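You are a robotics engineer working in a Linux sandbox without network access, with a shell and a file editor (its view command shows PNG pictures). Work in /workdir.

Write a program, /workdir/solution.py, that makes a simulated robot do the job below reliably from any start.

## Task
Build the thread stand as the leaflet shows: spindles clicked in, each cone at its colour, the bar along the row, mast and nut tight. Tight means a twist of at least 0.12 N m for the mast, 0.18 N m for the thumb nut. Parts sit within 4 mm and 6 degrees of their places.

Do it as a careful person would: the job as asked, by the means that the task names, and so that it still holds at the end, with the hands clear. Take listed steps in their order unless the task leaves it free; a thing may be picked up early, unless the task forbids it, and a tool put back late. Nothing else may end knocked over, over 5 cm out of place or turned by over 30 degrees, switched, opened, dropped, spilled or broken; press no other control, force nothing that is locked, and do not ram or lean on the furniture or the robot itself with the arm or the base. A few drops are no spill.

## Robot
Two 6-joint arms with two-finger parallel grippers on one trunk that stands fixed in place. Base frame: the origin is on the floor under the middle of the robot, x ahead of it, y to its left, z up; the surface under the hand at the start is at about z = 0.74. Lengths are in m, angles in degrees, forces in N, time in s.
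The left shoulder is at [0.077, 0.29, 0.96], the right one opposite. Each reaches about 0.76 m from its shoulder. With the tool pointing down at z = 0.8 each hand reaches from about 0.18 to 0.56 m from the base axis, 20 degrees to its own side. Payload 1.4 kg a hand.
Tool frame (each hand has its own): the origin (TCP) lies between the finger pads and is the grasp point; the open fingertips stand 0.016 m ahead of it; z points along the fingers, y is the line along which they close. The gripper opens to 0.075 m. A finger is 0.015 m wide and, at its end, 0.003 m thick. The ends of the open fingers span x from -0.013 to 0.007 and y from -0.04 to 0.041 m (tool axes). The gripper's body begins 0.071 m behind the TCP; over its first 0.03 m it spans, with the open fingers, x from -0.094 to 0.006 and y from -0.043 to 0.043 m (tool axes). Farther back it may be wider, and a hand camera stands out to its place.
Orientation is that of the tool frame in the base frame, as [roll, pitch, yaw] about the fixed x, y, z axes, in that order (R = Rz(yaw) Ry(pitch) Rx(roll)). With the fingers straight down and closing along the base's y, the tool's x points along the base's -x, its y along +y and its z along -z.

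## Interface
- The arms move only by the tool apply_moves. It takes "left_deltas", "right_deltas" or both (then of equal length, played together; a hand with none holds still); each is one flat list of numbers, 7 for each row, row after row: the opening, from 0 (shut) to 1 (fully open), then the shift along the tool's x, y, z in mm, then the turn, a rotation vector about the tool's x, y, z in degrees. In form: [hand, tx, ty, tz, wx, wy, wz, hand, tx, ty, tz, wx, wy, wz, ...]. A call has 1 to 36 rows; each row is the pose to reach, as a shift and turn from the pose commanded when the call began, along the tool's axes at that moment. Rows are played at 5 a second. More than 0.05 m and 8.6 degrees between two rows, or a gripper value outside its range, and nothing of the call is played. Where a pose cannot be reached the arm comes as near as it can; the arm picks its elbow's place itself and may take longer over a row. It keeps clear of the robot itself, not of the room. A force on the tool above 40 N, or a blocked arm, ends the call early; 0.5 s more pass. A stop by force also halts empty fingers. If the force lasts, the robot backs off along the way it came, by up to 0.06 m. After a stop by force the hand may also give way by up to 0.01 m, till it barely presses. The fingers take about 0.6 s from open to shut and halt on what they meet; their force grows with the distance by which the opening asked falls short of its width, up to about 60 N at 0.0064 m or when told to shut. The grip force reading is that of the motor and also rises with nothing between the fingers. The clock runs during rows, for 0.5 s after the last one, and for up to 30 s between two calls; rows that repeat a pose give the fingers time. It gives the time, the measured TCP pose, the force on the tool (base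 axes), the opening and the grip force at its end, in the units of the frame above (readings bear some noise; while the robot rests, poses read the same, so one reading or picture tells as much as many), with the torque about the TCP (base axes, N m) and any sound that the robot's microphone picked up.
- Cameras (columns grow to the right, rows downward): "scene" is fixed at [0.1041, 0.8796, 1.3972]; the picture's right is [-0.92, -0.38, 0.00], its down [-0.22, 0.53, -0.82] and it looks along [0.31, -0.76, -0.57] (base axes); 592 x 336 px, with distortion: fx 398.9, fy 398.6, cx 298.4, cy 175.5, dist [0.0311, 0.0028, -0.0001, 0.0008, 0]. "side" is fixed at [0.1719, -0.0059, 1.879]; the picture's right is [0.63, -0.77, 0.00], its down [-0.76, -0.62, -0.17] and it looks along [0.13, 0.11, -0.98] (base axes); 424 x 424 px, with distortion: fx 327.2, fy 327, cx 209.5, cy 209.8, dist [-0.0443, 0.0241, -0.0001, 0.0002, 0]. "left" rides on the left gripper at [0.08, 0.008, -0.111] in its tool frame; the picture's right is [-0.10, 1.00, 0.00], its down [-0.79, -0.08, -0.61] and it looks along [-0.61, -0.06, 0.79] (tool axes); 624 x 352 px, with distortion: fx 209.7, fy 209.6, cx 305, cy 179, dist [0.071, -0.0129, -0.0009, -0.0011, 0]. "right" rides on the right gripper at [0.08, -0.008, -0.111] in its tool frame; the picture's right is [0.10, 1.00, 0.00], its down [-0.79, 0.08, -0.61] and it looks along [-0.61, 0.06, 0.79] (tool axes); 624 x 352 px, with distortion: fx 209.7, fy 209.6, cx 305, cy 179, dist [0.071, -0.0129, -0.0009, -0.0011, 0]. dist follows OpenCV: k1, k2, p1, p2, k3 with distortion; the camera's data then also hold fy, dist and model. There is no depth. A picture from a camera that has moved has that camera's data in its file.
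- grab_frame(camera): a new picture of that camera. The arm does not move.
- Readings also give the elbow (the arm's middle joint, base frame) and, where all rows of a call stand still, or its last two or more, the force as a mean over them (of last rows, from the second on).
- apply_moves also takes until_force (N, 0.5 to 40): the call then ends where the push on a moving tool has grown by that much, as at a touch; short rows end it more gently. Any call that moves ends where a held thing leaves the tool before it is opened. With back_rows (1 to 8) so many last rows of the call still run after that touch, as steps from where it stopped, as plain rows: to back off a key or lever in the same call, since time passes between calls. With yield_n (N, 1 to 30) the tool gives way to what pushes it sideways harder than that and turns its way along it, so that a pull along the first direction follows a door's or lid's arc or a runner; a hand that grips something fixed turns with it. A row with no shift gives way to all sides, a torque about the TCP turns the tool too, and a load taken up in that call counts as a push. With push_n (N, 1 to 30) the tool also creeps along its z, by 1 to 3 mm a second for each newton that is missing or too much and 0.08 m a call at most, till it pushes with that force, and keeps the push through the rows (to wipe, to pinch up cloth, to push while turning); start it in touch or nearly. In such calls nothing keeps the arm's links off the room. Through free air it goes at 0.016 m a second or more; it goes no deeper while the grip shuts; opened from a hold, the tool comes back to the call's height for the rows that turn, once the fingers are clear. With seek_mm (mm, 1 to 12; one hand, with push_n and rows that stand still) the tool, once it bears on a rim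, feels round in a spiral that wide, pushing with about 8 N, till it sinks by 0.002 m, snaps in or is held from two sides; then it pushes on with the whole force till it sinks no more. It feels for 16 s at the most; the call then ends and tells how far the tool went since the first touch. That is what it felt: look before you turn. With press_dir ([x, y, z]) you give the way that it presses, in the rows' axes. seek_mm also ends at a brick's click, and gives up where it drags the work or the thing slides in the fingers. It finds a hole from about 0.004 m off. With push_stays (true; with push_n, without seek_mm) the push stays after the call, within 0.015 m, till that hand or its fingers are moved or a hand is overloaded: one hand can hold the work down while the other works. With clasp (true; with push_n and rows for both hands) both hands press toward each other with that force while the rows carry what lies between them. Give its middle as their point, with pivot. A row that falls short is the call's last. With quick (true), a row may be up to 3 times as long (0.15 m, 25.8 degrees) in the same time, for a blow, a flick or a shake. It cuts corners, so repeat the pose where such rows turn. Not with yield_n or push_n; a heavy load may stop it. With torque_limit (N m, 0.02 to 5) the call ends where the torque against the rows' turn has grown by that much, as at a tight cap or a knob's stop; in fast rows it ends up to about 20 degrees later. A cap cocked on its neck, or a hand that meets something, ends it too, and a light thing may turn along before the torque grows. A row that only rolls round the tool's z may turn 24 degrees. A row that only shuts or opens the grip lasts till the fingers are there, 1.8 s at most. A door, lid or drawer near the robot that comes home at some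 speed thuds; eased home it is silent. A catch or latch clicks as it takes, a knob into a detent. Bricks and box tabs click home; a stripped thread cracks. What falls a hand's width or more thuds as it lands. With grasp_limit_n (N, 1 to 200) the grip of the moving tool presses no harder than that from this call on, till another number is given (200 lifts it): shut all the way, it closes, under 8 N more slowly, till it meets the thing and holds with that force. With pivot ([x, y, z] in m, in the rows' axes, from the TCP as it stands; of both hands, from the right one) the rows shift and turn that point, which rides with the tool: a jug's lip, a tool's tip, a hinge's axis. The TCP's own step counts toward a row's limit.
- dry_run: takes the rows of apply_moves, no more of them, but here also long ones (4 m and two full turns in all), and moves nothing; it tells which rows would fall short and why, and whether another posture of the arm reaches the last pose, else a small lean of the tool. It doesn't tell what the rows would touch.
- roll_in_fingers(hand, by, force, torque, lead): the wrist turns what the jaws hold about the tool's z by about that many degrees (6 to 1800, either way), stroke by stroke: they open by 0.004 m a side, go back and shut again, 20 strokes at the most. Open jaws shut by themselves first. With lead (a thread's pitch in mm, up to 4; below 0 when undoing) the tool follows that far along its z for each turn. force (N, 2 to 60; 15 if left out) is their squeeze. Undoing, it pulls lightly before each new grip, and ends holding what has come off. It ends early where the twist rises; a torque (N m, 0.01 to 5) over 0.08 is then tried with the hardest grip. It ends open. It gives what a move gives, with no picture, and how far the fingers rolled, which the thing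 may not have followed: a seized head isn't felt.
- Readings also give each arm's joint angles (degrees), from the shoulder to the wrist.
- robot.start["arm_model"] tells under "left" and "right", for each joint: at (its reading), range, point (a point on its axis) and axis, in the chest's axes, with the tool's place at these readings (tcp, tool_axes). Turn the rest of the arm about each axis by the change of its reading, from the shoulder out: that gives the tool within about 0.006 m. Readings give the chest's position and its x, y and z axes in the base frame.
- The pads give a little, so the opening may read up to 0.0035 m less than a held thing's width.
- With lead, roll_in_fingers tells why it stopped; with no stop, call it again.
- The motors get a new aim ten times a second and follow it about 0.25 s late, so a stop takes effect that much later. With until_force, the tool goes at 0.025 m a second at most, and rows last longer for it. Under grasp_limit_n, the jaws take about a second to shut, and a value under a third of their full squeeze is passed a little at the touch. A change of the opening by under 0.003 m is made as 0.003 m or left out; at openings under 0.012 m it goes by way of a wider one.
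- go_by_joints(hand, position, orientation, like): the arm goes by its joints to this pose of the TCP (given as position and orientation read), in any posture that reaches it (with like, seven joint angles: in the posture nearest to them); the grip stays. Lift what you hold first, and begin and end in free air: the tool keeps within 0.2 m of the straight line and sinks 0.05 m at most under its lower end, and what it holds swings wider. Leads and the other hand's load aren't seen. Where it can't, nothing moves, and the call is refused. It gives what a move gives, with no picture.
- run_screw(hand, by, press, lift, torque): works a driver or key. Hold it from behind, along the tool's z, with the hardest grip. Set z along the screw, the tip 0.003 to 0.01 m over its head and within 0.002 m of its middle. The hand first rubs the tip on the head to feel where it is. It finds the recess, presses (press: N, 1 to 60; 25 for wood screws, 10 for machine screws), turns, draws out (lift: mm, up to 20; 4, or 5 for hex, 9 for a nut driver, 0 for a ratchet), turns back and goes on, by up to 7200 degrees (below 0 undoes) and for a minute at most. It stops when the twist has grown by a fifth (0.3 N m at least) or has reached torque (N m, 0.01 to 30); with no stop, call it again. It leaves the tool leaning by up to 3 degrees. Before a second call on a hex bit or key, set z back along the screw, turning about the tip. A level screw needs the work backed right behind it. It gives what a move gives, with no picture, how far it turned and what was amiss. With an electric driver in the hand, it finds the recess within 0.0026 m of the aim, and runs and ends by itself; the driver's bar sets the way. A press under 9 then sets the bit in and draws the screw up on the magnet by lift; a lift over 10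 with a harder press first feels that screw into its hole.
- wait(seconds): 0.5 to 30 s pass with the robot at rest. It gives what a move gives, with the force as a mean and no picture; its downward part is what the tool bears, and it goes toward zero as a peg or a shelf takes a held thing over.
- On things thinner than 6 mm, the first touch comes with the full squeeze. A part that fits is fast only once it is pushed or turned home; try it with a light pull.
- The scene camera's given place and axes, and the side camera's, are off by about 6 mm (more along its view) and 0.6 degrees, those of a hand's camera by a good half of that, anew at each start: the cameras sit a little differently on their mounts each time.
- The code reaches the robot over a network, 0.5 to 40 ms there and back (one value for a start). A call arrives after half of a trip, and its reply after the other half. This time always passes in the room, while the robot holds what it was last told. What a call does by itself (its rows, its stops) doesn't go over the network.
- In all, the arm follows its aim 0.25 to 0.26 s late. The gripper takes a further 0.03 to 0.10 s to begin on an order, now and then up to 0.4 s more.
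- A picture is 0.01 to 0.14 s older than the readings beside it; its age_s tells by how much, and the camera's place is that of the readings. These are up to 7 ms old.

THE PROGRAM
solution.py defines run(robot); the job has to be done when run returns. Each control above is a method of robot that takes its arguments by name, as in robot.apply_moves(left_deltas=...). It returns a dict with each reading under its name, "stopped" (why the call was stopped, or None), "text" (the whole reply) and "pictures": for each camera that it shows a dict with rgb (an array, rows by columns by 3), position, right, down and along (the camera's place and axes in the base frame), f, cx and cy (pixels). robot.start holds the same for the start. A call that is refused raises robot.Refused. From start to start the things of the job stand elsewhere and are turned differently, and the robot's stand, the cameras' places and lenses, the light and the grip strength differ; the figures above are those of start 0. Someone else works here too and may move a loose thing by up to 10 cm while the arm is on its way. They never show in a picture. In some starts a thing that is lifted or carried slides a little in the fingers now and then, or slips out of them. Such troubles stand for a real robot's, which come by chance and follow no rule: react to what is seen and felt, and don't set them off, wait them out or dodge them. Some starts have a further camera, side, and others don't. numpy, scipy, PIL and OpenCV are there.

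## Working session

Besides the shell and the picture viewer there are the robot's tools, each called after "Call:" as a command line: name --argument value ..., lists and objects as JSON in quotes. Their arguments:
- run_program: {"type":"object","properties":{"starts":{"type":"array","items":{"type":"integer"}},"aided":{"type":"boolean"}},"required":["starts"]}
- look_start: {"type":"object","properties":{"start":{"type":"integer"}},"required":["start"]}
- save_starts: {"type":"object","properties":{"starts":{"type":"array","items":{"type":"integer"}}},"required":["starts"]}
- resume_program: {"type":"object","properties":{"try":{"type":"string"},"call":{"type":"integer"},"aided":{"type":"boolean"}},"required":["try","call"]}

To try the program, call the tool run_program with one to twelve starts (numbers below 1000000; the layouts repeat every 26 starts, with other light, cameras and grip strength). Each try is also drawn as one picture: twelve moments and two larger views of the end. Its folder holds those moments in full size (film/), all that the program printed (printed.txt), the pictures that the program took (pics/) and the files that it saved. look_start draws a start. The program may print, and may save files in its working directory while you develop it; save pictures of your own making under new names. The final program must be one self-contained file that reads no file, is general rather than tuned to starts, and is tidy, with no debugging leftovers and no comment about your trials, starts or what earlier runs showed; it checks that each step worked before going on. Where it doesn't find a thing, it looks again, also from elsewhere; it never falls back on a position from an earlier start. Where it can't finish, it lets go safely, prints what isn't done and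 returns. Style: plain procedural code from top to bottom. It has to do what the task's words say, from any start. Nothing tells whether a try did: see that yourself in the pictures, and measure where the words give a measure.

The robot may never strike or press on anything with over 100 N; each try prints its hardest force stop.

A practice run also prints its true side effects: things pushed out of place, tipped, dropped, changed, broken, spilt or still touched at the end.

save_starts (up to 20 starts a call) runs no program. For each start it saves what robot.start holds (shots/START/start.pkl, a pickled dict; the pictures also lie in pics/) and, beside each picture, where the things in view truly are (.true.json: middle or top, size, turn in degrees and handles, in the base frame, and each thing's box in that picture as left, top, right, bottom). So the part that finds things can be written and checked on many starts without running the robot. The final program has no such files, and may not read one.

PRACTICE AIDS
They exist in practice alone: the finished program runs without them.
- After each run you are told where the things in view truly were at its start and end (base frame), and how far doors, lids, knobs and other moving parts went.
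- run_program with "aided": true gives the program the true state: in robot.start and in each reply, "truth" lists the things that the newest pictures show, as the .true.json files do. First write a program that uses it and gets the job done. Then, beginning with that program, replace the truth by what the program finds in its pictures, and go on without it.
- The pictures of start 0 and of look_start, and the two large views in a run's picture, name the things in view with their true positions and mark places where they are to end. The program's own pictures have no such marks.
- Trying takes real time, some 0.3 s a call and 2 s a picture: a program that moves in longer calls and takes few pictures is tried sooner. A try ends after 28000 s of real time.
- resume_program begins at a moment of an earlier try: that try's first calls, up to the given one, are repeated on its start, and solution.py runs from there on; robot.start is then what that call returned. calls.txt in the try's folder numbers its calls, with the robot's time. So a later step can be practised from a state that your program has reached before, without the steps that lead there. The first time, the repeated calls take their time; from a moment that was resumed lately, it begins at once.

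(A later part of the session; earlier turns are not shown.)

```bash
cd /workdir; cat src/g_survey.py src/h_plan.py
```

```text
# ---------------------------------------------------------------- survey and calibration

FIXED = 1e-6
ON_TABLE = np.array([8 * MM, 8 * MM, FIXED, FIXED, FIXED, 2 * DEG])
# Tool x, y, z, yaw and pitch (degrees) from which the left hand surveys its side; the right one mirrors them.
OUTLOOKS = np.array([(0.24, 0.47, 1.0, 0, 3), (0.32, 0.50, 0.99, -55, 22), (0.36, 0.30, 1.0, -10, 8),
                     (0.26, 0.24, 1.0, -5, 3), (0.26, 0.08, 1.02, -12, 12), (0.38, 0.10, 1.06, -25, 25),
                     (0.30, 0.0, 1.06, -75, 27), (0.30, 0.20, 0.98, 70, 14)])
WANTED = [('rack', None, 1), ('bar', None, 1), *(('cone', colour, 1) for colour in COLOURS), ('dish', None, 4),
          ('adapter', None, 4), ('nut', None, 1)]


def calibrate(views, reaches):
    """Fits joint offsets, camera mounts and the base's pose to these pictures; returns those that show the base."""
    base = world.base
    free = [(base.slack, [0.05, 0.05, FIXED, FIXED, FIXED, 6 * DEG]), (base.bias, 0.3)]
    sightings = [(view, [base]) for view in views]
    for arm in world.arms:
        free += [(arm.zero, 2.2 * DEG), (arm.shift, 10 * MM), (arm.camera.slack, [3.5 * MM] * 3 + [0.35 * DEG] * 3)]
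        sightings += [(view, fingers_of(arm, view.stances[arm.name].width)) for view in views if view.arm is arm][:2]
    free += [(view.stances[view.arm.name].play, PLAY) for view in views]
    found = fit(sightings, free, reaches)
    return [view for view in views if support(found, base, view) > 0.4]


def shows_base(view):
    return len(visible_edges(view, world.base, screens(view.arm, view.stances)).pixels) > 70


def find_base(views):
    """Finds the base plate in each arm's pictures and makes both arms agree on where it is."""
    world.base, anchors = None, []
    for arm in world.arms:
        own = [view for view in views if view.arm is arm]
        balance(arm, own)
        own.sort(key=lambda view: -table_pixels(view, 0)[1][(np.abs(GRID - [0.4, 0.04]) < [0.1, 0.25]).all(2)].clip(0, 1).sum())
        seen, view = max(((spot(chart([view]), 'base')[0], view) for view in own[:4]), key=lambda pair: pair[0].score)
        if seen.score < 0.15:
            raise Setback(f'the {arm.name} camera does not find the base')
        world.base = world.base or seen
        p, R, _ = frame(world.base)
        swing = yaw_of(R) - yaw_of(seen.R)
        foot = arm.point[0] + arm.shift
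        arm.zero[0] += swing * arm.axis[0, 2]
        arm.shift += p - foot - posed(swing, 0) @ (seen.place - foot)
        anchors.append(view)
        calibrate(anchors, (12, 6, 5, 4, 3, 2))
    return calibrate([view for view in views if shows_base(view)], (26, 6, 4, 3, 2))


def level(thing):
    """Takes over a thing's fitted place and heading, with the thing standing upright at its old height."""
    p, R, _ = frame(thing)
    put(thing, [p[0], p[1], thing.place[2]], posed(yaw_of(R), 0))


def viewpoints(arm, target, distances, elevations, skews, margin):
    """The free postures with the target in the clear part of the picture, and the camera's place in each."""
    around, distance, elevation, skew, below = (values.ravel() for values in np.meshgrid(
        np.arange(0, 360, 15) * DEG, distances, np.array(elevations) * DEG, np.array(skews) * DEG, [14 * DEG, 25 * DEG]))
    eyes = target + distance[:, None] * np.c_[np.cos(elevation) * np.cos(around), np.cos(elevation) * np.sin(around),
                                              np.sin(elevation)]
    R = facing(around + np.pi + skew, 52.4 * DEG - elevation + below)
    q, ok = solve(arm, eyes - R @ arm.camera.place, R)
    ok &= wrist_is_safe(q) & (q > arm.low + 3 * DEG).all(1) & (q < arm.high - 3 * DEG).all(1)
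    ok[ok] = clearance(arm, q[ok], WIDEST, arm.load) > margin
    return q[ok], eyes[ok]


def look_from(arm, postures):
    """Takes a picture from each of these postures that can be reached, and parks the arm."""
    views = []
    for q in postures:
        try:
            travel(arm, q)
        except Setback as setback:
            print(f'a view is left out: {setback}')
            continue
        views.append(look(arm))
    park(arm)
    return views


def look_round(scatter):
    """Pictures of the whole table from above all that may stand on it."""
    for arm in sorted(world.arms, key=lambda arm: -abs(tool_pose(arm)[0][1])):
        park(arm)
    zone = make_thing('zone', [0.4, 0, TABLE])
    world.things.append(zone)
    views = []
    try:
        for arm in world.arms:
            side = np.sign(arm.point[0, 1])
            poses = OUTLOOKS + scatter * world.random.uniform(-1, 1, OUTLOOKS.shape) * [0.03, 0.06, 0, 15, 0]
            q, ok = solve(arm, poses[:, :3] * [1, side, 1], facing(poses[:, 3] * side * DEG, poses[:, 4] * DEG))
            views += look_from(arm, q[ok & (clearance(arm, q, WIDEST, arm.load) > 0.02)])
    finally:
        forget(zone)
    return views


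def look_closely(arm, target, count):
    """Pictures of a place from postures that differ as much as they can."""
    q, _ = viewpoints(arm, target, [0.24, 0.3], [35, 50, 65], [0], 0.035)
    chosen = [arm.q]
    for _ in range(min(count, len(q))):
        chosen.append(q[np.linalg.norm(q[:, None] - chosen, axis=2).min(1).argmax()])
    return look_from(arm, sorted(chosen[1:], key=lambda posture: posture[5]))


def refine(views, things):
    """Sharpens the places of things that stand on the table; returns how well the pictures bear each out."""
    sightings = [(view, things) for view in views]
    free = [(thing.slack, ON_TABLE) for thing in things] + [(view.stances[view.arm.name].play, PLAY) for view in views]
    found = fit(sightings, free, (5, 3, 2))
    for thing in things:
        level(thing)
    return [support(found, thing) for thing in things]


def fill_rack(views, rack, counts):
    """Finds out in which of the rack's holes the mast and the spindles stand."""
    holes = list(np.arange(-2, 3) * 45 * MM)
    for kind in ('mast', 'spindle'):
        rods = [make_thing(kind, [x, 0, 10 * MM], parent=rack) for x in holes] if counts[kind] else []
        for rod in rods:
            found = fit([(view, [rod]) for view in views], [(rod.slack, [1.5 * MM] * 3 + [0.5 * DEG] * 3)], (3, 2))
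            rod.score = support(found, rod)
            rod.slack[:] = 0
        say(kind, 'in rack', np.array([rod.score for rod in rods]))  # DEV
        for rod in sorted(rods, key=lambda rod: -rod.score)[:counts[kind]]:
            if rod.score > 0.4:
                world.things.append(rod)
                holes.remove(rod.place[0])


def is_placed(thing):
    return thing is not world.base and root_of(thing) is world.base


def take_stock(views):
    """Replaces what is known of the loose things by what these pictures show."""
    dev_snapshot('stock', views)  # DEV
    kept = [thing for thing in world.things if is_placed(thing) or any(thing is arm.load for arm in world.arms)]
    rests, maps = things_of('rest'), chart(views)
    world.things, world.table = [world.base] + kept, table_edges(maps['free'])
    if refine(views, [world.base])[0] < 0.5:
        seen = spot(maps, 'base')[0]
        put(world.base, seen.place, seen.R)
        refine(views, [world.base])
    world.things += [leaflet for leaflet in spot(maps, 'leaflet') if leaflet.score > 0.6]
    loose = []
    for kind, colour, count in WANTED:
        count -= sum(thing.kind == kind and thing.colour == colour for thing in kept)
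        loose += [thing for thing in spot(maps, kind, colour, count, world.things + loose + rests * (kind != 'bar'))
                  if thing.score > (0.4 if kind == 'nut' else 0.55)]
    world.things += loose
    for thing, borne in zip(loose, refine(views, loose)):
        say('  ', thing.kind, thing.colour, place_of(thing) * 1000, 'score %.2f borne %.2f' % (thing.score, borne))  # DEV
        if borne < (0.28 if thing.kind == 'cone' else 0.42):
            forget(thing)
        elif thing.kind == 'bar' and thing.place[2] > TABLE:
            rests = [make_thing('rest', [*thing.place[:2], TABLE], thing.R)]
    world.things += rests
    for rack in things_of('rack'):
        fill_rack(views, rack, {'mast': 1 - len(things_of('mast')), 'spindle': 4 - len(things_of('spindle'))})


def first_survey(scatter):
    """Finds the base, calibrates both arms on it from afar and from close by, and finds all the parts."""
    world.things = [make_thing('zone', [0.4, 0, TABLE])]
    for arm in world.arms:
        arm.zero[:], arm.shift[:], arm.camera.slack[:] = 0, 0, 0
    views = look_round(scatter)
    world.things = []
    showing = calibrate(find_base(views), (3, 2, 1.5))
    take_stock(views)
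    close = [view for arm in world.arms for view in look_closely(arm, place_of(world.base), 4)]
    showing = calibrate(showing + [view for view in close if shows_base(view)], (10, 4, 2.5, 1.5, 1.5))
    if min(sum(view.arm is arm for view in showing) for arm in world.arms) < 3:
        raise Setback('the base is not seen well enough to calibrate the arms')
    say('calibrated', len(showing), [(a.zero / DEG, a.shift * 1000, a.camera.slack[:3] * 1000) for a in world.arms])  # DEV
    level(world.base)
    take_stock(views + close)
    world.calibrated = True


# ---------------------------------------------------------------- choosing arm, grip and heading


def handling(tip, width, hover, approach, rim, seat, release, dip, proof, pitches, force=200):
    return SimpleNamespace(tip=tip * MM, width=width * MM, hover=hover * MM, approach=approach * MM, rim=rim * MM,
                           seat=seat * MM, release=release * MM, dip=dip * MM, proof=proof * MM, force=force,
                           opening=min(WIDEST, (width + 20) * MM), pitches=np.arange(pitches[0], pitches[1] + 1, 5) * DEG)


# Height of the fingertips on the part and its width there; how far above the part and above its rim the hand starts
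# to look; heights of its foot over the table at the rim, on its seat and where it may be let go; how far it is dipped
# past the rim, and how far it has to go to count as entered; the fingers' pitches.
PARTS = {'mast': handling(190, 21, 50, 30, 29.5, 17.5, 17.5, 7.5, 3.8, (5, 60)),
         'spindle': handling(69, 7, 70, 40, 29.5, 17, 17, 9, 4.5, (5, 60)),
         'dish': handling(6.5, 20, 90, 40, 114, 33.5, 70, 15, 10, (-25, 60)),
         'adapter': handling(14, 33, 90, 40, 113.5, 48, 85, 15, 10, (-25, 60)),
         'cone': handling(75, 54, 70, 50, 91, 35.5, 37, 12, 6, (-20, 60), force=15),
         'bar': handling(2.5, 18, 80, 22, 247, 228.5, 228.5, 12, 7, (10, 45)),
         'nut': handling(6, 24, 90, 25, 247, 236.5, 239, 7, 2.6, (-25, 60))}
# For a part on its side: the height of its axis, how far below that the fingertips go, where along it its middle is,
# and where it can be gripped.
LYING = {kind: SimpleNamespace(height=height * MM, wrap=wrap * MM, middle=middle * MM, holds=np.array(holds) * MM)
         for kind, height, wrap, middle, *holds in (
             ('mast', 10, 8, 115, 198), ('spindle', 5, 5.3, 50, 75, 88, 55, 35), ('adapter', 16, 7, 21, 19),
             ('cone', 28, 7, 56, 62, 78), ('nut', 12, 7, 10, 11))}
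LYING_PITCHES = np.array([-40, -35, -30, -25, -20, -10, 0, 10, 20, 30, 40]) * DEG
RODS = ('mast', 'spindle')
THREADED = ('mast', 'nut')
PAD = np.array([-1.5, 0, 9]) * MM
TURNS = np.arange(-110, 111, 10) * DEG
NO_WAY = 50.0


def tip_over(hold, sense, at):
    """A hold with the part turned forward or back by a right angle, about a point of its axis."""
    axes = hold[1] @ posed(0, sense * 90 * DEG)
    return hold[0] + at * (hold[1][:, 2] - axes[:, 2]), axes


def make_grip(kind, arm, pitch, lean=0.0, draw=0.0, sense=0, at=None):
    """A way to take a part that stands, or that lies with its top ahead (sense 1) or behind (sense -1).

    hold is the part's foot and axes in the tool's axes; stand is the same as if it stood under the gripped point.
    """
    at = at or PARTS[kind].tip
    R = turn([-lean, 0, 0]) @ facing(0, pitch)
    height = at - (LYING[kind].wrap if sense else 17 * MM * abs(lean)) - (FINGER_EDGE[1:3] * [1, 0, 1] @ R[2]).min()
    stand = -R.T @ [-R[0] @ PAD, (height - 4 * MM) * np.tan(lean), height], R.T
    cost = abs(at - LYING[kind].holds[0]) / 0.02 if sense else (pitch / (25 * DEG) - 1) ** 2 + abs(draw) / (8 * MM)
    return SimpleNamespace(kind=kind, arm=arm, pitch=pitch, lean=lean, draw=draw, sense=sense, at=at, cost=cost, stand=stand,
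                           hold=tip_over(stand, sense, at), opening=PARTS[kind].opening + 1.2 * abs(draw) - 4 * MM * abs(sense))


def grips(part):
    """The ways to take a part. To stay off the robot's body, the hand may lean aside and draw the bar over as it shuts."""
    if lies(part):
        return [make_grip(part.kind, arm, pitch, sense=sense, at=at) for arm in world.arms for pitch in LYING_PITCHES
                for sense in (1, -1) for at in LYING[part.kind].holds]
    slants = [(0, 0)] + [(13 * DEG * side, draw * MM * side) for side in (1, -1) for draw in (7, 14)] * (part.kind == 'bar')
    return [make_grip(part.kind, arm, pitch, *slant) for arm in world.arms for pitch in PARTS[part.kind].pitches for slant in slants]


def upright_foot(part, grip):
    """Where a part's foot would be if it stood upright under the point that is gripped."""
    p, R, _ = frame(part)
    return p + (R[:, 2] - UP) * grip.at


def hold_of(part):
    (p, R, _), (p_tool, R_tool, _) = frame(part), frame(part.parent)
    return R_tool.T @ (p - p_tool), R_tool.T @ R


def tool_for(hold, foot, yaw, offset=np.zeros(3)):
    """The tool pose that has a held part upright with this heading, at an offset from a foot along its own axes."""
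    heading = posed(np.ravel(yaw), 0).reshape(np.shape(yaw) + (3, 3))
    R = heading @ hold[1].T
    return foot + apply(heading, offset) - R @ hold[0], R


def way_in(grip, rise):
    """The offset from which the hand comes down on a part."""
    return np.multiply.outer(rise, [np.tan(max(-grip.pitch, 0)), np.tan(grip.lean), 1]) + [0, grip.draw, 0]


def above(rises):
    return np.multiply.outer(rises, UP)


def share_hidden(arm, q, target):
    """For each posture, how much of a small patch round a target is hidden from the hand's camera by other parts."""
    p, R = tool_pose(arm, q)
    poses = [(thing, *frame(thing)[:2]) for thing in world.things if thing.kind in PARTS and thing is not arm.load]
    blockers = [pose for pose in poses if 0.02 < np.hypot(*(pose[1] - target)[:2]) < 0.2]
    patch = target + np.array([(7, 0, 0), (-7, 0, 0), (0, 7, 0), (0, -7, 0)]) * MM
    return np.mean([hidden(p + R @ arm.camera.place, point, blockers) for point in patch], 0)


def column_costs(arm, hold, foot, yaws, offsets, width, ignore=(), watched=None):
    """For each heading, how awkward it is to move the hand through these offsets from a foot.

    watched is a height over the foot that the camera should see. After setbacks, chance has a say too.
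    """
    q, ok = solve(arm, *tool_for(hold, foot, yaws[:, None], offsets))
    room = np.minimum(q - arm.low, arm.high - q).min((1, 2))
    ok = (ok & wrist_is_safe(q)).all(1) & (room > 2 * DEG)
    costs = np.full(len(yaws), np.inf)
    if not ok.any():
        return costs
    q, postures = q[ok], q[ok].reshape(-1, 6)
    gaps = clearance(arm, postures, width, ignore=ignore, mind_other=False).reshape(len(q), -1).min(1)
    costs[ok] = np.where(gaps < 2.5 * MM, np.inf, 5 * np.clip(1 - gaps / 0.016, 0, 1) ** 2 + (5 * DEG / room[ok]) ** 2
                         + (np.abs(q[..., 4] - 90 * DEG).max(1) / (70 * DEG)) ** 2
                         + (np.abs(q[..., 5]).max(1) / (130 * DEG)) ** 2 + (25 * DEG / q[..., 2].min(1)) ** 2)
    if watched is not None and np.isfinite(costs).any():
        costs[ok] += 5 * share_hidden(arm, postures, foot + watched * UP).reshape(len(q), -1).mean(1)
    return costs + np.clip(world.setbacks - 1, 0, 2) * (world.random.uniform() + world.random.uniform(size=len(yaws)))


def headings(arm, kind, foot, row, sense=0):
    """The headings that a part may be handled with; the bar and parts on their sides are gripped along their row."""
    along = yaw_of(frame(row)[1]) + np.array([0, np.pi])
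    return along[[int(sense < 0)]] if sense else along if kind == 'bar' else bearing(arm, foot) + TURNS


def best(costs, yaws):
    return costs.min(), yaws[costs.argmin()]


def beads_at(part, feet, axes):
    own = LOAD_BEADS[part.kind]
    return feet[:, None] + own[:, :3] @ np.swapaxes(axes, -1, -2), own[:, 3]


def room_for(part, feet, axes):
    """How far a part would be from all other things in each of these poses."""
    return np.min([gaps_to(thing, *beads_at(part, feet, axes)).min(1) for thing in world.things if thing is not part], 0)


def picking(part, grip, spot=None):
    """The cost and the heading of the best way to take a part with this grip, where it is or at another spot."""
    grip = make_grip(part.kind, grip.arm, grip.pitch) if spot and grip.lean else grip
    foot, (place, axes, _) = upright_foot(spot or part, grip), frame(spot or part)
    yaws = headings(grip.arm, part.kind, foot, spot or part, grip.sense)
    way = way_in(grip, [5 * MM * abs(grip.sense), 0.025, 0.05, PARTS[part.kind].hover])
    costs = column_costs(grip.arm, grip.stand, foot, yaws, way, grip.opening + 4 * MM,
                         [part] + things_of('rest') * (part.kind == 'bar' and not spot), grip.at * (1 if grip.sense else 0.6))
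    if way[:, :2].any() and np.isfinite(costs).any():
        for offset in way[2:]:
            costs[room_for(part, place + posed(yaws, 0) @ offset, axes) < 3 * MM] = np.inf
    return best(costs, yaws)


def on_base(seat, height):
    p, R, _ = frame(world.base)
    return p + R @ (seat + height * UP)


def clockwise_runs(costs):
    """For each heading, over how many further headings the hand can turn clockwise."""
    runs = np.zeros(len(costs), int)
    for k in range(1, len(costs)):
        runs[k] = runs[k - 1] + 1 if np.isfinite(costs[k] + costs[k - 1]) else 0
    return runs


def placing(arm, kind, hold, seat):
    """The cost and the heading of the best way to bring a held part down to its seat."""
    data, foot = PARTS[kind], on_base(seat, 0)
    yaws = headings(arm, kind, foot, world.base)
    heights = np.linspace(data.release, data.rim + data.approach, 5)
    costs = column_costs(arm, hold, foot, yaws, above(heights), data.width + 16 * MM, watched=data.rim)
    if kind in THREADED:
        runs = clockwise_runs(column_costs(arm, hold, foot, yaws, above([data.rim - 8 * MM, data.rim + 0.02]), data.opening))
        costs += np.where(runs >= 6, 0.3 * np.clip(10 - runs, 0, 4), np.inf)
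    elif data.release > data.seat:
        costs += np.isinf(column_costs(arm, hold, foot, yaws, above([data.seat + 5 * MM]), data.width + 16 * MM))
    return best(costs, yaws)


def picking_costs(part, spot=None, wanted=True):
    options = grips(part)
    return np.array([picking(part, grip, spot)[0] + grip.cost if asked else np.inf
                     for grip, asked in zip(options, np.broadcast_to(wanted, len(options)))])


def placing_costs(part, seat):
    """For each grip, the cost of bringing a part to a seat; the fingers must point down by at least a little."""
    return np.array([np.inf if grip.lean or grip.sense < 0 or grip.hold[1][2, 2] > -0.3 else placing(grip.arm, part.kind, grip.hold, seat)[0]
                     for grip in grips(part)])


def stack_at(seat):
    return [thing for thing in world.things if thing.parent is world.base and abs(thing.place[0] - seat[0]) < 0.01]


def open_seats(kind):
    return [seat for seat in ([MIDDLE] if kind in ('mast', 'bar', 'nut') else SEATS)
            if all(thing.kind != kind for thing in stack_at(seat))]


def belongs(part, seat):
    return part.colour is None or SEATS[COLOURS.index(part.colour), 0] == seat[0]


def free_spots(part, lying):
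    """Places on the table with room for a part to stand or to lie, the middle ones first."""
    turns = np.arange(0, 360, 30) if lying else [0, 45, 90, 135] if part.kind == 'bar' else [0]
    x, y, yaws = (values.ravel() for values in np.meshgrid(np.arange(0.24, 0.6, 0.04), np.arange(-0.4, 0.46, 0.05), np.array(turns) * DEG))
    feet, axes = np.c_[x, y, np.full(len(x), TABLE)], posed(yaws, lying * 90 * DEG)
    if lying:
        feet += LYING[part.kind].height * UP - LYING[part.kind].holds[0] * axes[..., 2]
    centres, radii = beads_at(part, feet, axes)
    ok = (room_for(part, feet, axes) > (0.015 if lying else 0.03)) & ((inside_table(centres) - radii).min(1) > 0.025)
    order = np.argsort(np.hypot(x - 0.38, y) + lying * world.random.uniform(0, 0.3, len(x)))
    return [make_thing(part.kind, feet[k], axes[k]) for k in order if ok[k]]


def plan_relay(part, taking, bringing):
    """The grip and the free spot by which a part gets to where it can be taken to its seat."""
    options, wanted = [], (taking < min(np.sort(taking)[10], NO_WAY)) | (bringing < NO_WAY)
    for spot in free_spots(part, lies(part))[:150 if lies(part) else 40] * int(taking.min() < NO_WAY):
        standing = picking_costs(part, spot, wanted | (not lies(part)))
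        cost = (taking + standing).min() + (standing + bringing).min()
        if cost < NO_WAY:
            options.append((cost, grips(part)[(taking + standing).argmin()], spot))
        if len(options) == 6:
            break
    return min(options, key=lambda option: option[0])[1:] if options else None


def plan_next(kind):
    """Which part to take next, with which grip, for which seat, and where to set it down on the way, if need be."""
    dev_snapshot('plan', kind)  # DEV
    parts, seats = [part for part in things_of(kind) if not is_placed(part)], open_seats(kind)
    parts = [part for part in parts if lies(part)] or parts
    if not parts:
        raise Setback(f'no {kind} is in sight')
    taking, bringing = [picking_costs(part) for part in parts], [placing_costs(parts[0], seat) for seat in seats]
    costs = np.array([[min((a + b).min(), NO_WAY) if belongs(part, seat) else 10 * NO_WAY
                       for seat, b in zip(seats, bringing)] for part, a in zip(parts, taking)])
    for i, j in sorted(zip(*linear_sum_assignment(costs)), key=lambda pair: (abs(seats[pair[1]][0]), costs[pair])):
        say('plan', kind, place_of(parts[i]) * 1000, seats[j][0], 'cost %.1f' % costs[i, j])  # DEV
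        if costs[i, j] < NO_WAY:
            return parts[i], grips(parts[i])[(taking[i] + bringing[j]).argmin()], seats[j], None
        if belongs(parts[i], seats[j]) and (kind not in RODS or lies(parts[i])):
            relay = plan_relay(parts[i], taking[i], bringing[j])
            if relay:
                return parts[i], relay[0], seats[j], relay[1]
    raise Setback(f'no {kind} can be brought to its seat')


def plan_bar_ahead(bar):
    """The grip and the spot to which to move the bar now, if the cones would leave no room to take it later."""
    taking, bringing = picking_costs(bar), placing_costs(bar, MIDDLE)
    present = world.things
    world.things = present + [make_thing('cone', seat + PARTS['cone'].seat * UP, parent=world.base) for seat in SEATS]
    relay = plan_relay(bar, taking, bringing) if (picking_costs(bar) + bringing).min() > 7 else None
    world.things = present
    return relay
```

```bash
cd /workdir; sed -n 1,290p src/i_steps.py
```

```text
# ---------------------------------------------------------------- taking and setting down

# Doubts about a pose, along and about the thing's own axes.
STANDING = np.array([8 * MM, 8 * MM, 3 * MM, 0.4 * DEG, 0.4 * DEG, 3 * DEG])
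FALLEN = np.array([3 * MM, 8 * MM, 8 * MM, 4 * DEG, 3 * DEG, 0.4 * DEG])
SEATED = np.array([0.4 * MM, 0.4 * MM, 0.7 * MM, 0.35 * DEG, 0.35 * DEG, 2 * DEG])
SETTLING = np.array([0.7 * MM, 0.7 * MM, 4 * MM, 1.5 * DEG, 1.5 * DEG, 4 * DEG])
HELD = np.array([2 * MM, 0.4 * MM, 1.3 * MM, 0.6 * DEG, 2 * DEG, 0.7 * DEG])


def doubt_of(thing):
    """The doubt about a thing's pose; it grows where the thing has been seen to have given way."""
    if thing.parent is None:
        return FALLEN if lies(thing) else STANDING
    if not hasattr(thing.parent, 'kind'):
        return np.hypot(HELD, thing.slack * [1, 0, 1, 0, 1, 0] / 1.5)
    return SEATED if thing.home or thing.kind in RODS else np.hypot(SETTLING, thing.slack * [0, 0, 1, 1, 1, 0] / 1.5)


def measure(arm, views, things, reach=9):
    """Fits things to pictures, with the arm as it stood for the last one; returns the support for the last thing."""
    stance = views[-1].stances[arm.name]
    newest = [view for view in views if view.stances[arm.name] is stance]
    sightings = [(view, [thing for thing in things if thing is not arm.load or view.stances[arm.name] is stance])
                 for view in views]
    free = [(thing.slack, doubt_of(thing)) for thing in things] + [(thing.bias, 0.3) for thing in things]
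    free += [(view.stances[view.arm.name].play, PLAY * (1 if view.arm is arm else 5)) for view in views
             if view.stances[view.arm.name] is not stance]
    found = fit(sightings, free, (reach, 4, 2.5, 1.5, 1.5))
    say('   borne', ' '.join('%s %s' % (t.kind, '/'.join('%.2f' % support(found, t, v) for v in newest)) for t in things))  # DEV
    first = things[0]
    if first.parent is None and (np.hypot(*first.slack[:2]) > 0.018 or best_support(found, first, newest) < 0.35):
        raise Setback(f'the {first.kind} is not where it was')
    return best_support(found, things[-1], newest)


def try_poses(part, views, entry, values):
    """Fits a part again with one entry of its slack started at each of these values, and keeps the likeliest pose."""
    now, trials = part.slack.copy(), []
    for value in (now[entry], *values):
        part.slack[:], part.slack[entry] = now, value
        found = fit([(view, [part]) for view in views], [(part.slack, doubt_of(part))], (3, 2, 1.5))
        trials.append((sum((edges.borne - 0.4) @ edges.weights for edges in found) + len(views) * (not trials), part.slack.copy()))
    part.slack[:] = max(trials, key=lambda trial: trial[0])[1]
    if np.abs(part.slack[entry] - now[entry]) > (3 * MM if entry < 3 else 3 * DEG): say('  POSE JUMPS', entry, now, part.slack, np.array([t[0] for t in trials]))  # DEV


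def follow_slide(part, views):
    try_poses(part, views, 2, np.arange(0, -29, -4) * MM)


def follow_swing(part, views):
    try_poses(part, views, 4, np.arange(-18, 19, 6) * DEG)


def carriers_of(part):
    """What a part stands on, from the table up."""
    if part.parent is world.base:
        return [world.base] + [thing for thing in stack_at(part.place) if thing is not part]
    return [part.parent] if part.parent else []


def sight(arm, part, views, reach=9):
    """Adds a picture to the views and locates a standing part in them."""
    views.append(look(arm))
    if measure(arm, views[-3:], carriers_of(part) + [part], reach) < 0.3:
        raise Setback(f'the {part.kind} is not where it was')


def row_heading(kind, row, yaw):
    """A heading, turned into line with a row where the part has to lie along it."""
    return yaw + (yaw_of(frame(row)[1]) - yaw + np.pi / 2) % np.pi - np.pi / 2 if kind == 'bar' or lies(row) else yaw


def go_to(arm, place, R, opening=None):
    q, ok = solve(arm, place, R)
    if not ok:
        raise Setback(f'the place is beyond the reach of the {arm.name} arm')
    park(other_arm(arm))
    travel(arm, q, opening)


def reach_for(part, grip, yaw, hover):
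    """Brings the open fingers round a part, correcting by sight on the way down."""
    arm, views = grip.arm, []

    def goal(rise):
        return tool_for(grip.stand, upright_foot(part, grip), row_heading(part.kind, part, yaw), way_in(grip, rise))

    go_to(arm, *goal(hover), grip.opening)
    sight(arm, part, views, 18)
    say('  at hover', (tool_pose(arm)[0] - goal(hover)[0]) * 1000)  # DEV
    slide(arm, *goal(0.03))
    sight(arm, part, views)
    say('  at 30', (tool_pose(arm)[0] - goal(0.03)[0]) * 1000)  # DEV
    for _ in range(3):
        settle_at(arm, *goal(0.0), step=4 * MM)
        sight(arm, part, views)
        say('  at 0', (tool_pose(arm)[0] - goal(0.0)[0]) * 1000, root_of(part).slack[:3] * 1000)  # DEV
        if np.linalg.norm(tool_pose(arm)[0] - goal(0.0)[0]) < 1.8 * MM:
            break
    return views


def has_hold(arm, kind):
    return abs(arm.width + 0.7 * MM - PARTS[kind].width) < 4 * MM


def grasp(arm, kind):
    set_fingers(arm, 0, PARTS[kind].force)
    if not has_hold(arm, kind):
        set_fingers(arm, PARTS[kind].opening)
        raise Setback(f'the fingers did not close on the {kind}')


def attach(part, grip):
    """From now on the part rides with the tool, lined up between the pads."""
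    (p, R, _), (p_tool, R_tool, _) = frame(part), frame(grip.arm)
    across = np.array([0.0, 1.0, 0.0])
    axis = unit(R_tool.T @ R[:, 2] * (1 - across))
    part.parent, part.R = grip.arm, np.array([np.cross(across, axis), across, axis]).T
    part.place = R_tool.T @ (p + R[:, 2] * grip.at - p_tool) * (1 - across) - axis * grip.at
    part.pivot, part.slack[:] = (grip.at + 5 * MM * (not grip.sense)) * UP, 0
    grip.arm.load = part


def take_hold(part, grip):
    """Closes the fingers on a part; returns the heading with which they hold it."""
    arm, yaw, carriers = grip.arm, picking(part, grip)[1], carriers_of(part)
    say('TAKE', part.kind, part.colour, arm.name, 'sense %d at %.0f pitch %.0f lean %.0f draw %.0f yaw %.0f' % (grip.sense, grip.at * 1000, grip.pitch / DEG, grip.lean / DEG, grip.draw * 1000, yaw / DEG))  # DEV
    reach_for(part, grip, yaw, PARTS[part.kind].hover)
    grasp(arm, part.kind)
    attach(part, grip)
    if carriers:
        level(carriers[0])
    world.heard.clear()
    return yaw


def take(part, grip):
    """Lifts a part and measures how it sits in the fingers."""
    part.origin = make_thing(part.kind, *frame(part)[:2])
    arm, yaw = grip.arm, take_hold(part, grip)
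    p, R = tool_pose(arm)
    slide(arm, p + posed(yaw, 0) @ (way_in(grip, PARTS[part.kind].hover) - way_in(grip, 0.0)), R)
    views = [look(arm)]
    measure(arm, views, [part], 14)
    follow_slide(part, views)
    if grip.sense:
        follow_swing(part, views)
    if not has_hold(arm, part.kind) or measure(arm, views, [part], 4) < 0.3:
        raise Setback(f'the {part.kind} did not come along')
    say('  held', arm.width, part.slack[:3] * 1000, part.slack[3:] / DEG)  # DEV


def let_go(part, place, R, parent=None):
    """Opens the fingers, and notes where the part is expected to be."""
    arm = part.parent
    set_fingers(arm, min(WIDEST, PARTS[part.kind].width + 14 * MM))
    put(part, place, R, parent)
    part.pivot, part.entered, arm.load = np.zeros(3), False, None


def rise(arm, height):
    p, R = tool_pose(arm)
    slide(arm, p + height * UP, R)


def spots_for(part, wanted):
    """Where a held part may be left: on the wanted spot, standing elsewhere if it can stand, or on its side."""
    if wanted and (lies(wanted) or part.kind not in RODS):
        yield wanted
    if part.kind not in RODS:
        yield from free_spots(part, False)
    if part.kind in LYING:
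        yield from free_spots(part, True)


def set_down(part, wanted):
    """Sets the held part down on a spot, or on another one if the hand has no room there, feeling for the ground."""
    arm, data = part.parent, PARTS[part.kind]
    for spot in spots_for(part, wanted):
        foot, sense = place_of(spot), lies(spot) * (1 if hold_of(part)[1][0, 2] < 0 else -1)
        yaws = headings(arm, part.kind, foot, spot, sense)
        cost, yaw = best(column_costs(arm, tip_over(hold_of(part), -sense, 0), foot, yaws,
                                      above([5 * MM, 0.025, 0.05, data.hover]), data.width + 16 * MM), yaws)
        if np.isfinite(cost):
            break
    else:
        raise Setback(f'there is no room to set the {part.kind} down')

    def goal(rise):
        return tool_for(tip_over(hold_of(part), -sense, 0), foot + rise * UP, yaw)

    say('SET DOWN', part.kind, foot * 1000, 'sense', sense, 'yaw %.0f' % (yaw / DEG))  # DEV
    go_to(arm, *goal(data.hover))
    follow_slide(part, [look(arm)])
    settle_at(arm, *goal(0.018))
    slide(arm, *goal(-6 * MM), step=2 * MM, free=False)
    say('  down', (place_of(part) - foot) * 1000, arm.wrench)  # DEV
    let_go(part, foot, spot.R if sense else posed(yaw, 0))
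    rise(arm, data.hover)


# ---------------------------------------------------------------- putting parts on their seats

GAP = 5 * MM
# Offsets along and across the heading that are tried till a part goes in.
SEARCH = np.array([(-0.3, 0), (-1.6, 0), (-0.3, 0), (1, 0), (-0.9, 1.3), (-0.9, -1.3), (-2.9, 0), (0.5, 1.3), (0.5, -1.3),
                   (2.3, 0)]) * MM
STEERING = [1, 3, 4]
TRIES_PER_GRIP = 2
TIGHT = {'mast': 0.12, 'nut': 0.18}


def on_axis(seat, height):
    """The point at a height over the table on the axis of a seat, or of the rod that stands in it."""
    if not stack_at(seat):
        return on_base(seat, height)
    rod = next(thing for thing in stack_at(seat) if thing.kind in RODS)
    p, R, _ = frame(rod)
    return p + R[:, 2] * (height - rod.place[2])


def post_watcher(part, seat):
    """Takes the other hand to where its camera sees the seat from the side; returns the arms that can look."""
    arm, rim = part.parent, on_axis(seat, PARTS[part.kind].rim)
    watcher = other_arm(arm)
    q, eyes = viewpoints(watcher, rim, [0.2, 0.25, 0.32, 0.4], [15, 28, 42], [-30, 0, 30], 0.03)
    sights = eyes - rim
    merit = np.linalg.norm(np.cross(unit(sights), unit(place_of(arm.camera) - rim)), axis=1) ** 2 / np.linalg.norm(sights, axis=1)
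    merit *= np.abs(np.cross(unit(sights), frame(part)[1][:, 0])[:, 2]) + 0.5
    blockers = [blocker for blocker in screens(watcher, stances_now())
                if not any(blocker[0] is thing for thing in [part] + stack_at(seat))]
    points = rim + above([0.002, 0.012, 0.024])
    clear = [k for k in np.argsort(-merit)[:80] if not hidden(points, eyes[k], blockers).any()]
    for k in clear[:3]:
        try:
            travel(watcher, q[k], WIDEST)
            say('  watcher', sights[k] * 1000, 'merit %.1f' % merit[k], len(q))  # DEV
            return [arm, watcher]
        except Setback as setback:
            print(f'a view is left out: {setback}')
    return [arm]


def observe(part, seat, lookers, earlier):
    """Measures the held part and its seat; returns where the rim is."""
    arm, things = part.parent, [world.base] + stack_at(seat) + [part]
    views = [look(looker) for looker in lookers]
    borne = measure(arm, earlier + views, things, 9 if earlier else 16)
    if not earlier:
        follow_slide(part, views)
    if not earlier or borne < 0.4:
        follow_swing(part, views)
        borne = measure(arm, earlier + views, things, 4)
    if borne < 0.3 or not has_hold(arm, part.kind):
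        raise Setback(f'the {part.kind} is not seen in the fingers')
    earlier += views[:1] * (not earlier)
    return on_axis(seat, PARTS[part.kind].rim)


def steering(part, target):
    """Splits the way from the held part's foot to a target into turns of the shoulder and of two wrist joints.

    Also gives the way that the shoulder takes it for each metre that it rises, and how far aside from that each
    turn of the wrist takes it.
    """
    arm, foot = part.parent, place_of(part)
    _, _, axes, points = chain(arm, arm.q + arm.zero)
    motions = jacobian(foot - arm.shift, axes, points)[:3, STEERING]
    turns, slope = np.linalg.solve(motions, target - foot), motions[:, 0] / motions[2, 0]
    aside = (motions[:, 1:] - np.outer(slope, motions[2, 1:])) * turns[1:]
    return SimpleNamespace(turns=turns, slope=slope, gap=-turns[0] * motions[2, 0], asides=np.linalg.norm(aside, axis=0),
                           miss=np.linalg.norm(aside.sum(1)))


def steer(part, target, tolerance):
    """Nudges the joints till, by their readings, the shoulder alone would lower the held part's foot to a target."""
    for count in range(12):
        course, change = steering(part, target), np.zeros(6)
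        needed = [(1 - GAP / course.gap) * (not 2 * MM < course.gap < 9 * MM), *(course.asides > tolerance)]
        change[STEERING] = course.turns * needed
        if not change.any():
            break
        nudge(part.parent, change)
    say('  steered', count, course.asides * 1000, 'gap %.1f' % (course.gap * 1000), part.parent.knack[:, STEERING].ravel() / DEG)  # DEV
```

```bash
cd /workdir; sed -n 290,560p src/i_steps.py; cat src/j_run.py src/x_dev.py
```

```text
def line_up(part, seat, yaw, offset, lookers, earlier):
    """Steers the part's foot to just over the rim, so that the shoulder alone can lower it in; returns its target."""
    arm, tolerance = part.parent, (1.5 if part.kind == 'cone' else 0.5) * MM
    for count in range(7):
        target = observe(part, seat, lookers, earlier) + posed(yaw, 0)[:, :2] @ offset
        course, heading = steering(part, target), row_heading(part.kind, world.base, yaw)
        askew = turn_between(frame(part)[1], posed(heading, 0))[:3 if part.kind == 'bar' else 2]
        say('  way', (target - place_of(part)) * 1000, 'miss %.2f' % (course.miss * 1000), 'askew', askew / DEG, 'hold', part.slack[:3] * 1000, part.slack[3:] / DEG)  # DEV
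        if course.gap > 0.015 or course.miss > 5 * MM or (np.linalg.norm(askew) > 1.6 * DEG and count < 3):
            slide(arm, *tool_for(hold_of(part), target + 9 * MM * course.slope, heading), step=4 * MM)
        elif course.miss > tolerance * (1 + 0.25 * count) or not MM < course.gap < 0.01:
            steer(part, target, tolerance / 2)
        else:
            return target
    raise Miss(f'the {part.kind} cannot be lined up')


def dip(part, target, yaw):
    """Lowers the part past the rim by the shoulder alone, then straight down, with a light push where it sticks."""
    arm, course, change = part.parent, steering(part, target), np.zeros(6)
    change[1] = course.turns[0] * (1 + 2.5 * MM / course.gap)
    goal = tool_pose(arm)[0][2] - course.gap - PARTS[part.kind].dip
    glide(arm, arm.q + np.linspace(0, 1, 6)[1:, None] * change, free=False)
    for pushes_left in (2, 1, 0):
        p, R = tool_pose(arm)
        say('    dip', (place_of(part) - target) * 1000, arm.wrench[:3])  # DEV
        slide(arm, p + (goal - p[2]) * UP, R, step=1.5 * MM, free=False)
        if not pushes_left or tool_pose(arm)[0][2] - goal < 1.5 * MM:
            break
        say('    stuck', (place_of(part) - target) * 1000, arm.wrench[:3])  # DEV
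        play(arm, [at_ease(arm, arm.q) + yield_under(arm, arm.q, posed(yaw, 0) @ [-2, 0, -6])] * 4)


def insert(part, seat):
    """Brings the held part to its seat and gets it started there."""
    arm, data, earlier = part.parent, PARTS[part.kind], []
    level(world.base)
    cost, yaw = placing(arm, part.kind, hold_of(part), seat)
    say('ASSEMBLE', part.kind, seat[0], 'yaw %.0f cost %.1f' % (yaw / DEG, cost))  # DEV
    if np.isinf(cost):
        part.tries = TRIES_PER_GRIP
        raise Miss(f'the {part.kind} cannot be brought to its seat in this hold')
    go_to(arm, *tool_for(hold_of(part), on_axis(seat, data.rim + data.approach), yaw))
    lookers = post_watcher(part, seat)
    for _ in SEARCH:
        offset, part.dips = SEARCH[part.dips % len(SEARCH)], part.dips + 1
        dip(part, line_up(part, seat, yaw, offset, lookers, earlier), yaw)
        way = observe(part, seat, lookers, earlier) - place_of(part)
        say('  DIPPED', part.kind, offset * 1000, way * 1000, arm.wrench[:3])  # DEV
        if way[2] > data.proof and np.hypot(*way[:2]) < (8 if part.kind == 'cone' else 3.5) * MM:
            part.entered, part.yaw = True, row_heading(part.kind, world.base, yaw)
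            return
        rise(arm, max(way[2], 0) + 9 * MM)
    raise Miss(f'the {part.kind} does not go in')


def height_of(part):
    return place_of(part)[2] - place_of(world.base)[2]


def lower(part, seat, height):
    """Lowers the part along its seat's axis in short stages, till it is at a height or is held up."""
    arm, now = part.parent, height_of(part)
    for stage in np.linspace(now, height, int(abs(now - height) / 0.025) + 2)[1:]:
        slide(arm, *tool_for(hold_of(part), on_axis(seat, stage), part.yaw), step=3 * MM, free=False)
        say('  lowered to %.1f' % (stage * 1000), (place_of(part) - on_axis(seat, stage)) * 1000, arm.wrench[:3])  # DEV
        if height_of(part) - stage > 5 * MM:
            break


def lowest_release(part, seat):
    """How far down the hand has room to take a part that slides along a spindle."""
    arm, data = part.parent, PARTS[part.kind]
    heights = np.linspace(data.release, data.seat, 8)
    q, ok = solve(arm, *tool_for(hold_of(part), on_axis(seat, 0) + above(heights), part.yaw))
    ok &= clearance(arm, q, data.width + 16 * MM) > 3 * MM
    return heights[max(np.cumprod(ok).sum() - 1, 0)]


def press_in(arm):
    """Pushes a spindle down harder and harder till it clicks, or till the robot stops the push."""
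    q = arm.q
    for force in (14, 21, 27, 32, 37, 42):
        if world.heard:
            break
        try:
            play(arm, [at_ease(arm, q) + yield_under(arm, q, -force * UP)] * 4)
        except Setback:
            break
        say('  press', force, arm.wrench, world.heard)  # DEV
    glide(arm, np.linspace(arm.q, q, 4)[1:], free=False)
    return bool(world.heard)


def withstands_pull(arm):
    """Pulls lightly at the held part and feels whether it stays where it is."""
    q, (p, R) = arm.q, tool_pose(arm)
    slide(arm, p + 10 * MM * UP, R, step=2 * MM, free=False)
    firm = tool_pose(arm)[0][2] - p[2] < 5 * MM
    say('  pull', (tool_pose(arm)[0] - p) * 1000, arm.wrench[:3])  # DEV
    if firm:
        glide(arm, np.linspace(arm.q, q, 4)[1:], free=False)
    return firm


def swing(arm, hold, foot, last, **how):
    """Takes the hand round a part's axis to another heading."""
    first = last + (yaw_of(tool_pose(arm)[1] @ hold[1]) - last + np.pi) % (2 * np.pi) - np.pi
    follow(arm, *tool_for(hold, foot, np.linspace(first, last, int(abs(last - first) / (6 * DEG)) + 2)[1:]), **how)


def start_thread(part, seat):
    """Turns the held part clockwise under a light push, as far as the hand has room."""
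    arm, hold, foot = part.parent, hold_of(part), on_axis(seat, height_of(part))
    yaws = part.yaw - np.arange(12) * 10 * DEG
    costs = column_costs(arm, hold, foot, yaws, above([0, 0.025]), PARTS[part.kind].opening)
    part.yaw = yaws[np.cumprod(np.isfinite(costs[1:])).sum()]
    swing(arm, hold, foot, part.yaw, force=-3 * UP, free=False)
    play(arm, [at_ease(arm, arm.q)])
    say('  first stroke %.0f' % ((yaws[0] - part.yaw) / DEG), (place_of(part) - foot) * 1000, arm.wrench)  # DEV


def fasten(part, seat):
    """Takes an entered part as far as it goes in this grip; returns whether it may be let go."""
    arm, data = part.parent, PARTS[part.kind]
    park(other_arm(arm))
    if part.kind in THREADED:
        start_thread(part, seat)
        return withstands_pull(arm)
    if part.kind == 'spindle':
        lower(part, seat, data.seat + 1.5 * MM)
        return press_in(arm) or withstands_pull(arm)
    release = lowest_release(part, seat)
    lower(part, seat, release - 1.5 * MM)
    return height_of(part) < max(release + 5 * MM, data.rim - 0.03)


def withdraw(part, seat):
    """Leaves the part on its seat and lifts the hand clear."""
    arm, data = part.parent, PARTS[part.kind]
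    clear = data.rim + data.approach - height_of(part)
    height = (data.seat + height_of(part)) / 2 if part.kind in THREADED else data.seat
    let_go(part, on_base(seat, height), frame(world.base)[1], world.base)
    part.fast = part.kind not in THREADED
    rise(arm, clear)


def find_on_seat(part, views):
    """Locates a part on the axis of its seat, also where it has stuck higher up; returns whether it is seen there."""
    arm, data, things = views[-1].arm, PARTS[part.kind], carriers_of(part) + [part]
    part.place[2], part.slack[:] = data.seat, 0
    borne = measure(arm, views, things, 12)
    if not borne > 0.4:
        part.slack[:] = 0
        try_poses(part, views, 2, np.arange(0, data.rim - data.seat, 6 * MM))
        borne = measure(arm, views, things, 4)
    level(world.base)
    say('  SEATED', part.kind, part.slack[:3] * 1000, part.slack[3:] / DEG, 'borne %.2f' % borne, [t.slack[5] / DEG for t in things if t.kind == 'bar'])  # DEV
    return borne > 0.4


def check_seated(arm, part):
    """Looks how a part sits on its seat, if need be from elsewhere; a part that isn't there counts as lost."""
    pose = None
    for looker in (None, arm, other_arm(arm)):
        views = look_closely(looker, on_base(part.seat, PARTS[part.kind].seat), 2) if looker else [look(arm)]
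        if views and find_on_seat(part, views):
            pose = part.slack.copy()
            if np.hypot(*pose[:2]) < 3 * MM and abs(pose[2]) < 4 * MM and np.abs(pose[3:]).max() < 5 * DEG:
                part.home, part.slack[:] = part.fast, 0
                return
    if pose is None:
        forget(part)
    else:
        part.slack[:] = pose


def confirm(arm, part):
    check_seated(arm, part)
    if not part.home:
        raise Setback(f'the {part.kind} does not sit on its seat')


def assemble(part, seat):
    """Brings the held part to its seat and leaves it there."""
    arm = part.parent
    if not part.entered:
        insert(part, seat)
    if not fasten(part, seat):
        part.entered = False
        rise(arm, PARTS[part.kind].rim + 0.02 - height_of(part))
        raise Miss(f'the {part.kind} has not taken hold')
    withdraw(part, seat)
    if part.fast:
        confirm(arm, part)


def seat_again(part):
    """Takes hold of a part that is on its seat but not home, and takes it the rest of the way."""
    costs = picking_costs(part)
    if np.isinf(costs.min()):
        raise Setback(f'there is no room to take the {part.kind} again')
    part.yaw, part.entered = take_hold(part, grips(part)[costs.argmin()]), True
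    assemble(part, part.seat)


def plan_strokes(part):
    """The grip, and the first and last heading, of the longest easy strokes round a threaded part."""
    options = []
    for grip in grips(part):
        yaws = bearing(grip.arm, place_of(part)) + TURNS
        costs = column_costs(grip.arm, grip.hold, on_base(MIDDLE, PARTS[part.kind].seat), yaws,
                             above([0.001, 0.02, 0.045]), grip.opening, [part])
        options += [(costs[first - span:first + 1].max() + grip.cost / 2 - 0.3 * span, grip, yaws[first], yaws[first - span])
                    for span in range(4, 15) for first in range(span, len(yaws))]
    cost, *plan = min(options, key=lambda option: option[0])
    if np.isinf(cost):
        raise Setback(f'there is no room to turn the {part.kind}')
    return plan


def stroke(part, grip, last):
    """Grips a threaded part and turns it to a heading; returns the twist with which it then resists, nan if the grip slips."""
    arm = grip.arm
    grasp(arm, part.kind)
    try:
        swing(arm, grip.hold, upright_foot(part, grip), last, free=False)
    except Setback as setback:
        if 'left the tool' not in str(setback):
            raise
    twist = arm.wrench[5] if has_hold(arm, part.kind) else np.nan
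    say('  stroke', arm.wrench, arm.width, 'z %.1f' % (part.slack[2] * 1000), world.heard)  # DEV
    set_fingers(arm, PARTS[part.kind].width + 16 * MM)
    return twist


def tighten(part):
    """Screws a part down stroke by stroke, with short ones at the end, till it has resisted twice, or once beyond doubt."""
    level(world.base)
    grip, first, last = plan_strokes(part)
    arm = grip.arm
    say('TIGHTEN', part.kind, arm.name, 'pitch %.0f from %.0f to %.0f' % (grip.pitch / DEG, first / DEG, last / DEG))  # DEV
    views, resisted, twist = reach_for(part, grip, first, 0.04), 0, 0
    for _ in range(int(10 * 2 * np.pi / (first - last))):
        twist = stroke(part, grip, last if twist < 0.13 else first - 20 * DEG)
        resisted += int(twist > TIGHT[part.kind] + 0.06) + int(twist > TIGHT[part.kind] + 0.17)
        if resisted >= 2:
            part.fast = True
            rise(arm, 0.035)
            return confirm(arm, part)
        swing(arm, grip.hold, upright_foot(part, grip), first)
        sight(arm, part, views)
        settle_at(arm, *tool_for(grip.hold, upright_foot(part, grip), first), tolerance=1.8 * MM)
    raise Setback(f'the {part.kind} does not get tight')


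# ---------------------------------------------------------------- the job

ORDER = ['mast', 'spindle', 'dish', 'adapter', 'cone', 'bar', 'nut']
PATIENCE = 9


def held_part():
    return world.arms[0].load or world.arms[1].load


def unfinished():
    """The parts that are on their seats, but not known to be home."""
    return [thing for thing in world.things if is_placed(thing) and not thing.home]


def note_loss(part):
    """A part has left the fingers; over its seat, it may have fallen onto it."""
    over_seat = np.hypot(*(place_of(part) - on_base(part.seat, 0))[:2]) < 0.015
    part.parent.load, part.pivot, part.entered, part.fast = None, np.zeros(3), False, part.kind not in RODS + THREADED
    put(part, on_base(part.seat, PARTS[part.kind].seat), frame(world.base)[1], world.base)
    if not over_seat:
        forget(part)


def back_off(arm):
    """Frees a hand after a setback and lifts it clear; a part that is still in the fingers stays there."""
    part = arm.load
    if part and not has_hold(arm, part.kind):
        note_loss(part)
    if arm.load and arm.load.entered:
        return
    if not arm.load and arm.opening == 0:
        set_fingers(arm, min(WIDEST, max(arm.width, PARTS[part.kind].width if part else 0) + 16 * MM))
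    for _ in range(7):
        p, R = tool_pose(arm)
        if clearance(arm, arm.q[None], arm.width, arm.load, mind_other=False)[0] > 0.016 or not solve(arm, p + 0.02 * UP, R, arm.q)[1]:
            break
        rise(arm, 0.02)


def recover(setback):
    """Frees the hands and, unless the held part is just to be tried again, finds out how things stand now."""
    for arm in world.arms:
        back_off(arm)
    part = held_part()
    if world.calibrated and not (part and (part.entered or isinstance(setback, Miss))):
        views = look_round(1)
        take_stock(views)
        for part in unfinished():
            check_seated(world.arms[0], part)
            if not any(thing is part for thing in world.things):
                take_stock(views)


def advance(kind):
    """Does the next thing that the parts of a kind need."""
    dev_snapshot('advance', kind)  # DEV
    part = held_part()
    if not part and unfinished():
        part = unfinished()[0]
        return tighten(part) if part.kind in THREADED else seat_again(part)
    if not part:
        bar = things_of('bar') if kind == 'cone' and len(open_seats(kind)) == 4 else []
        relay = plan_bar_ahead(bar[0]) if bar else None
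        part, grip, seat, spot = (bar[0], relay[0], MIDDLE, relay[1]) if relay else plan_next(kind)
        part.seat, part.spot, part.tries = seat, spot, 0
        take(part, grip)
    part.tries += 1
    if part.spot or (part.tries > TRIES_PER_GRIP and not part.entered and part.kind not in RODS):
        set_down(part, part.spot or part.origin)
    else:
        assemble(part, part.seat)


def undone():
    return [kind for kind in ORDER if open_seats(kind) or not all(thing.home for thing in things_of(kind))]


def stand_clear():
    """Lets go of what is still held, where it is safe, and takes both hands away."""
    part = held_part()
    if part and part.entered:
        withdraw(part, part.seat)
    elif part:
        set_down(part, part.origin)
    for arm in world.arms:
        park(arm)


def set_up(robot):
    world.robot, world.heard, world.random = robot, [], np.random.default_rng(0)
    world.arms = make_arm('left'), make_arm('right')
    world.trunk, world.base = make_thing('trunk', [0, 0, TABLE]), None
    world.things, world.calibrated, world.setbacks = [], False, 0
    for arm in world.arms:
        mount_camera(arm)


def run(robot):
    set_up(robot)
    dev_resume(robot)  # DEV
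    setback = None
    while undone() and world.setbacks < PATIENCE:
        finished = sum(thing.home for thing in world.things)
        try:
            if setback:
                recover(setback)
            setback = None
            if not world.calibrated:
                first_survey(min(world.setbacks, 1))
            if undone():
                advance(undone()[0])
        except (Setback, robot.Refused) as trouble:
            print(f'setback: {trouble}')
            setback, world.setbacks = trouble, world.setbacks + 1
            if world.setbacks > DEV.patience: return  # DEV
        if sum(thing.home for thing in world.things) > finished:
            world.setbacks = int(bool(setback))
    for _ in range(3):
        try:
            for arm in world.arms * bool(setback):
                back_off(arm)
            stand_clear()
            break
        except (Setback, robot.Refused) as trouble:
            print(f'clearing the hands: {trouble}')
            setback = trouble
    print('not done: ' + ', '.join(undone()) if undone() else 'the thread stand is built')


import pickle, time, traceback, io, builtins, weakref, os
np.set_printoptions(precision=2, suppress=True, linewidth=220)
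PICS = {}
DEV = SimpleNamespace(on=True, echo=False, patience=5, pics=0, resume=None)


class Snap(pickle.Pickler):
    def persistent_id(self, obj):
        e = PICS.get(id(obj))
        if e and e[1]() is obj: return e[0]
        if obj is world.robot: return 'robot'


def dev_snapshot(tag, *what):
    if DEV.on:
        f = io.BytesIO(); Snap(f).dump((world, what))
        with open('log.pkl', 'ab') as o: pickle.dump((tag, getattr(world, 'calls', 0), f.getvalue()), o)


def dev_resume(robot):
    pass


def flush():
    say('cpu', time.process_time())


def dev_reply(r):
    world.calls = getattr(world, 'calls', 0) + 1
    t = ' | '.join(l for l in r['text'].split('\n') if not l.startswith(('left_', 'right_', 'chest', 'clock')) and 'joints allow' not in l)
    if DEV.on:
        with open('moves.pkl', 'ab') as o: pickle.dump((world.calls, [(a.aim, a.q, a.wrench, a.width, a.lag.copy()) for a in world.arms]), o)
    if r['stopped'] or 'reach' in t or 'heard' in t:
        say('!!', t[:200])


def dev_look(view, reply):
    world.calls = view.call = getattr(world, 'calls', 0) + 1
    view.truth = reply.get('truth')
    PICS[id(view.rgb)] = (DEV.pics, weakref.ref(view.rgb)); DEV.pics += 1
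    if view.truth and DEV.on:
        with open('truth.pkl', 'ab') as o: pickle.dump((world.calls, view.truth), o)


def say(*a):
    line = '%4d %6.1f ' % (getattr(world, 'calls', 0), getattr(world, 'clock', 0)) + ' '.join(str(x) for x in a)
    if DEV.on:
        with open('log.txt', 'a') as o: o.write(line + '\n')
    if DEV.echo: builtins.print(line)


def print(*a):
    say('PRINT', *a)
```

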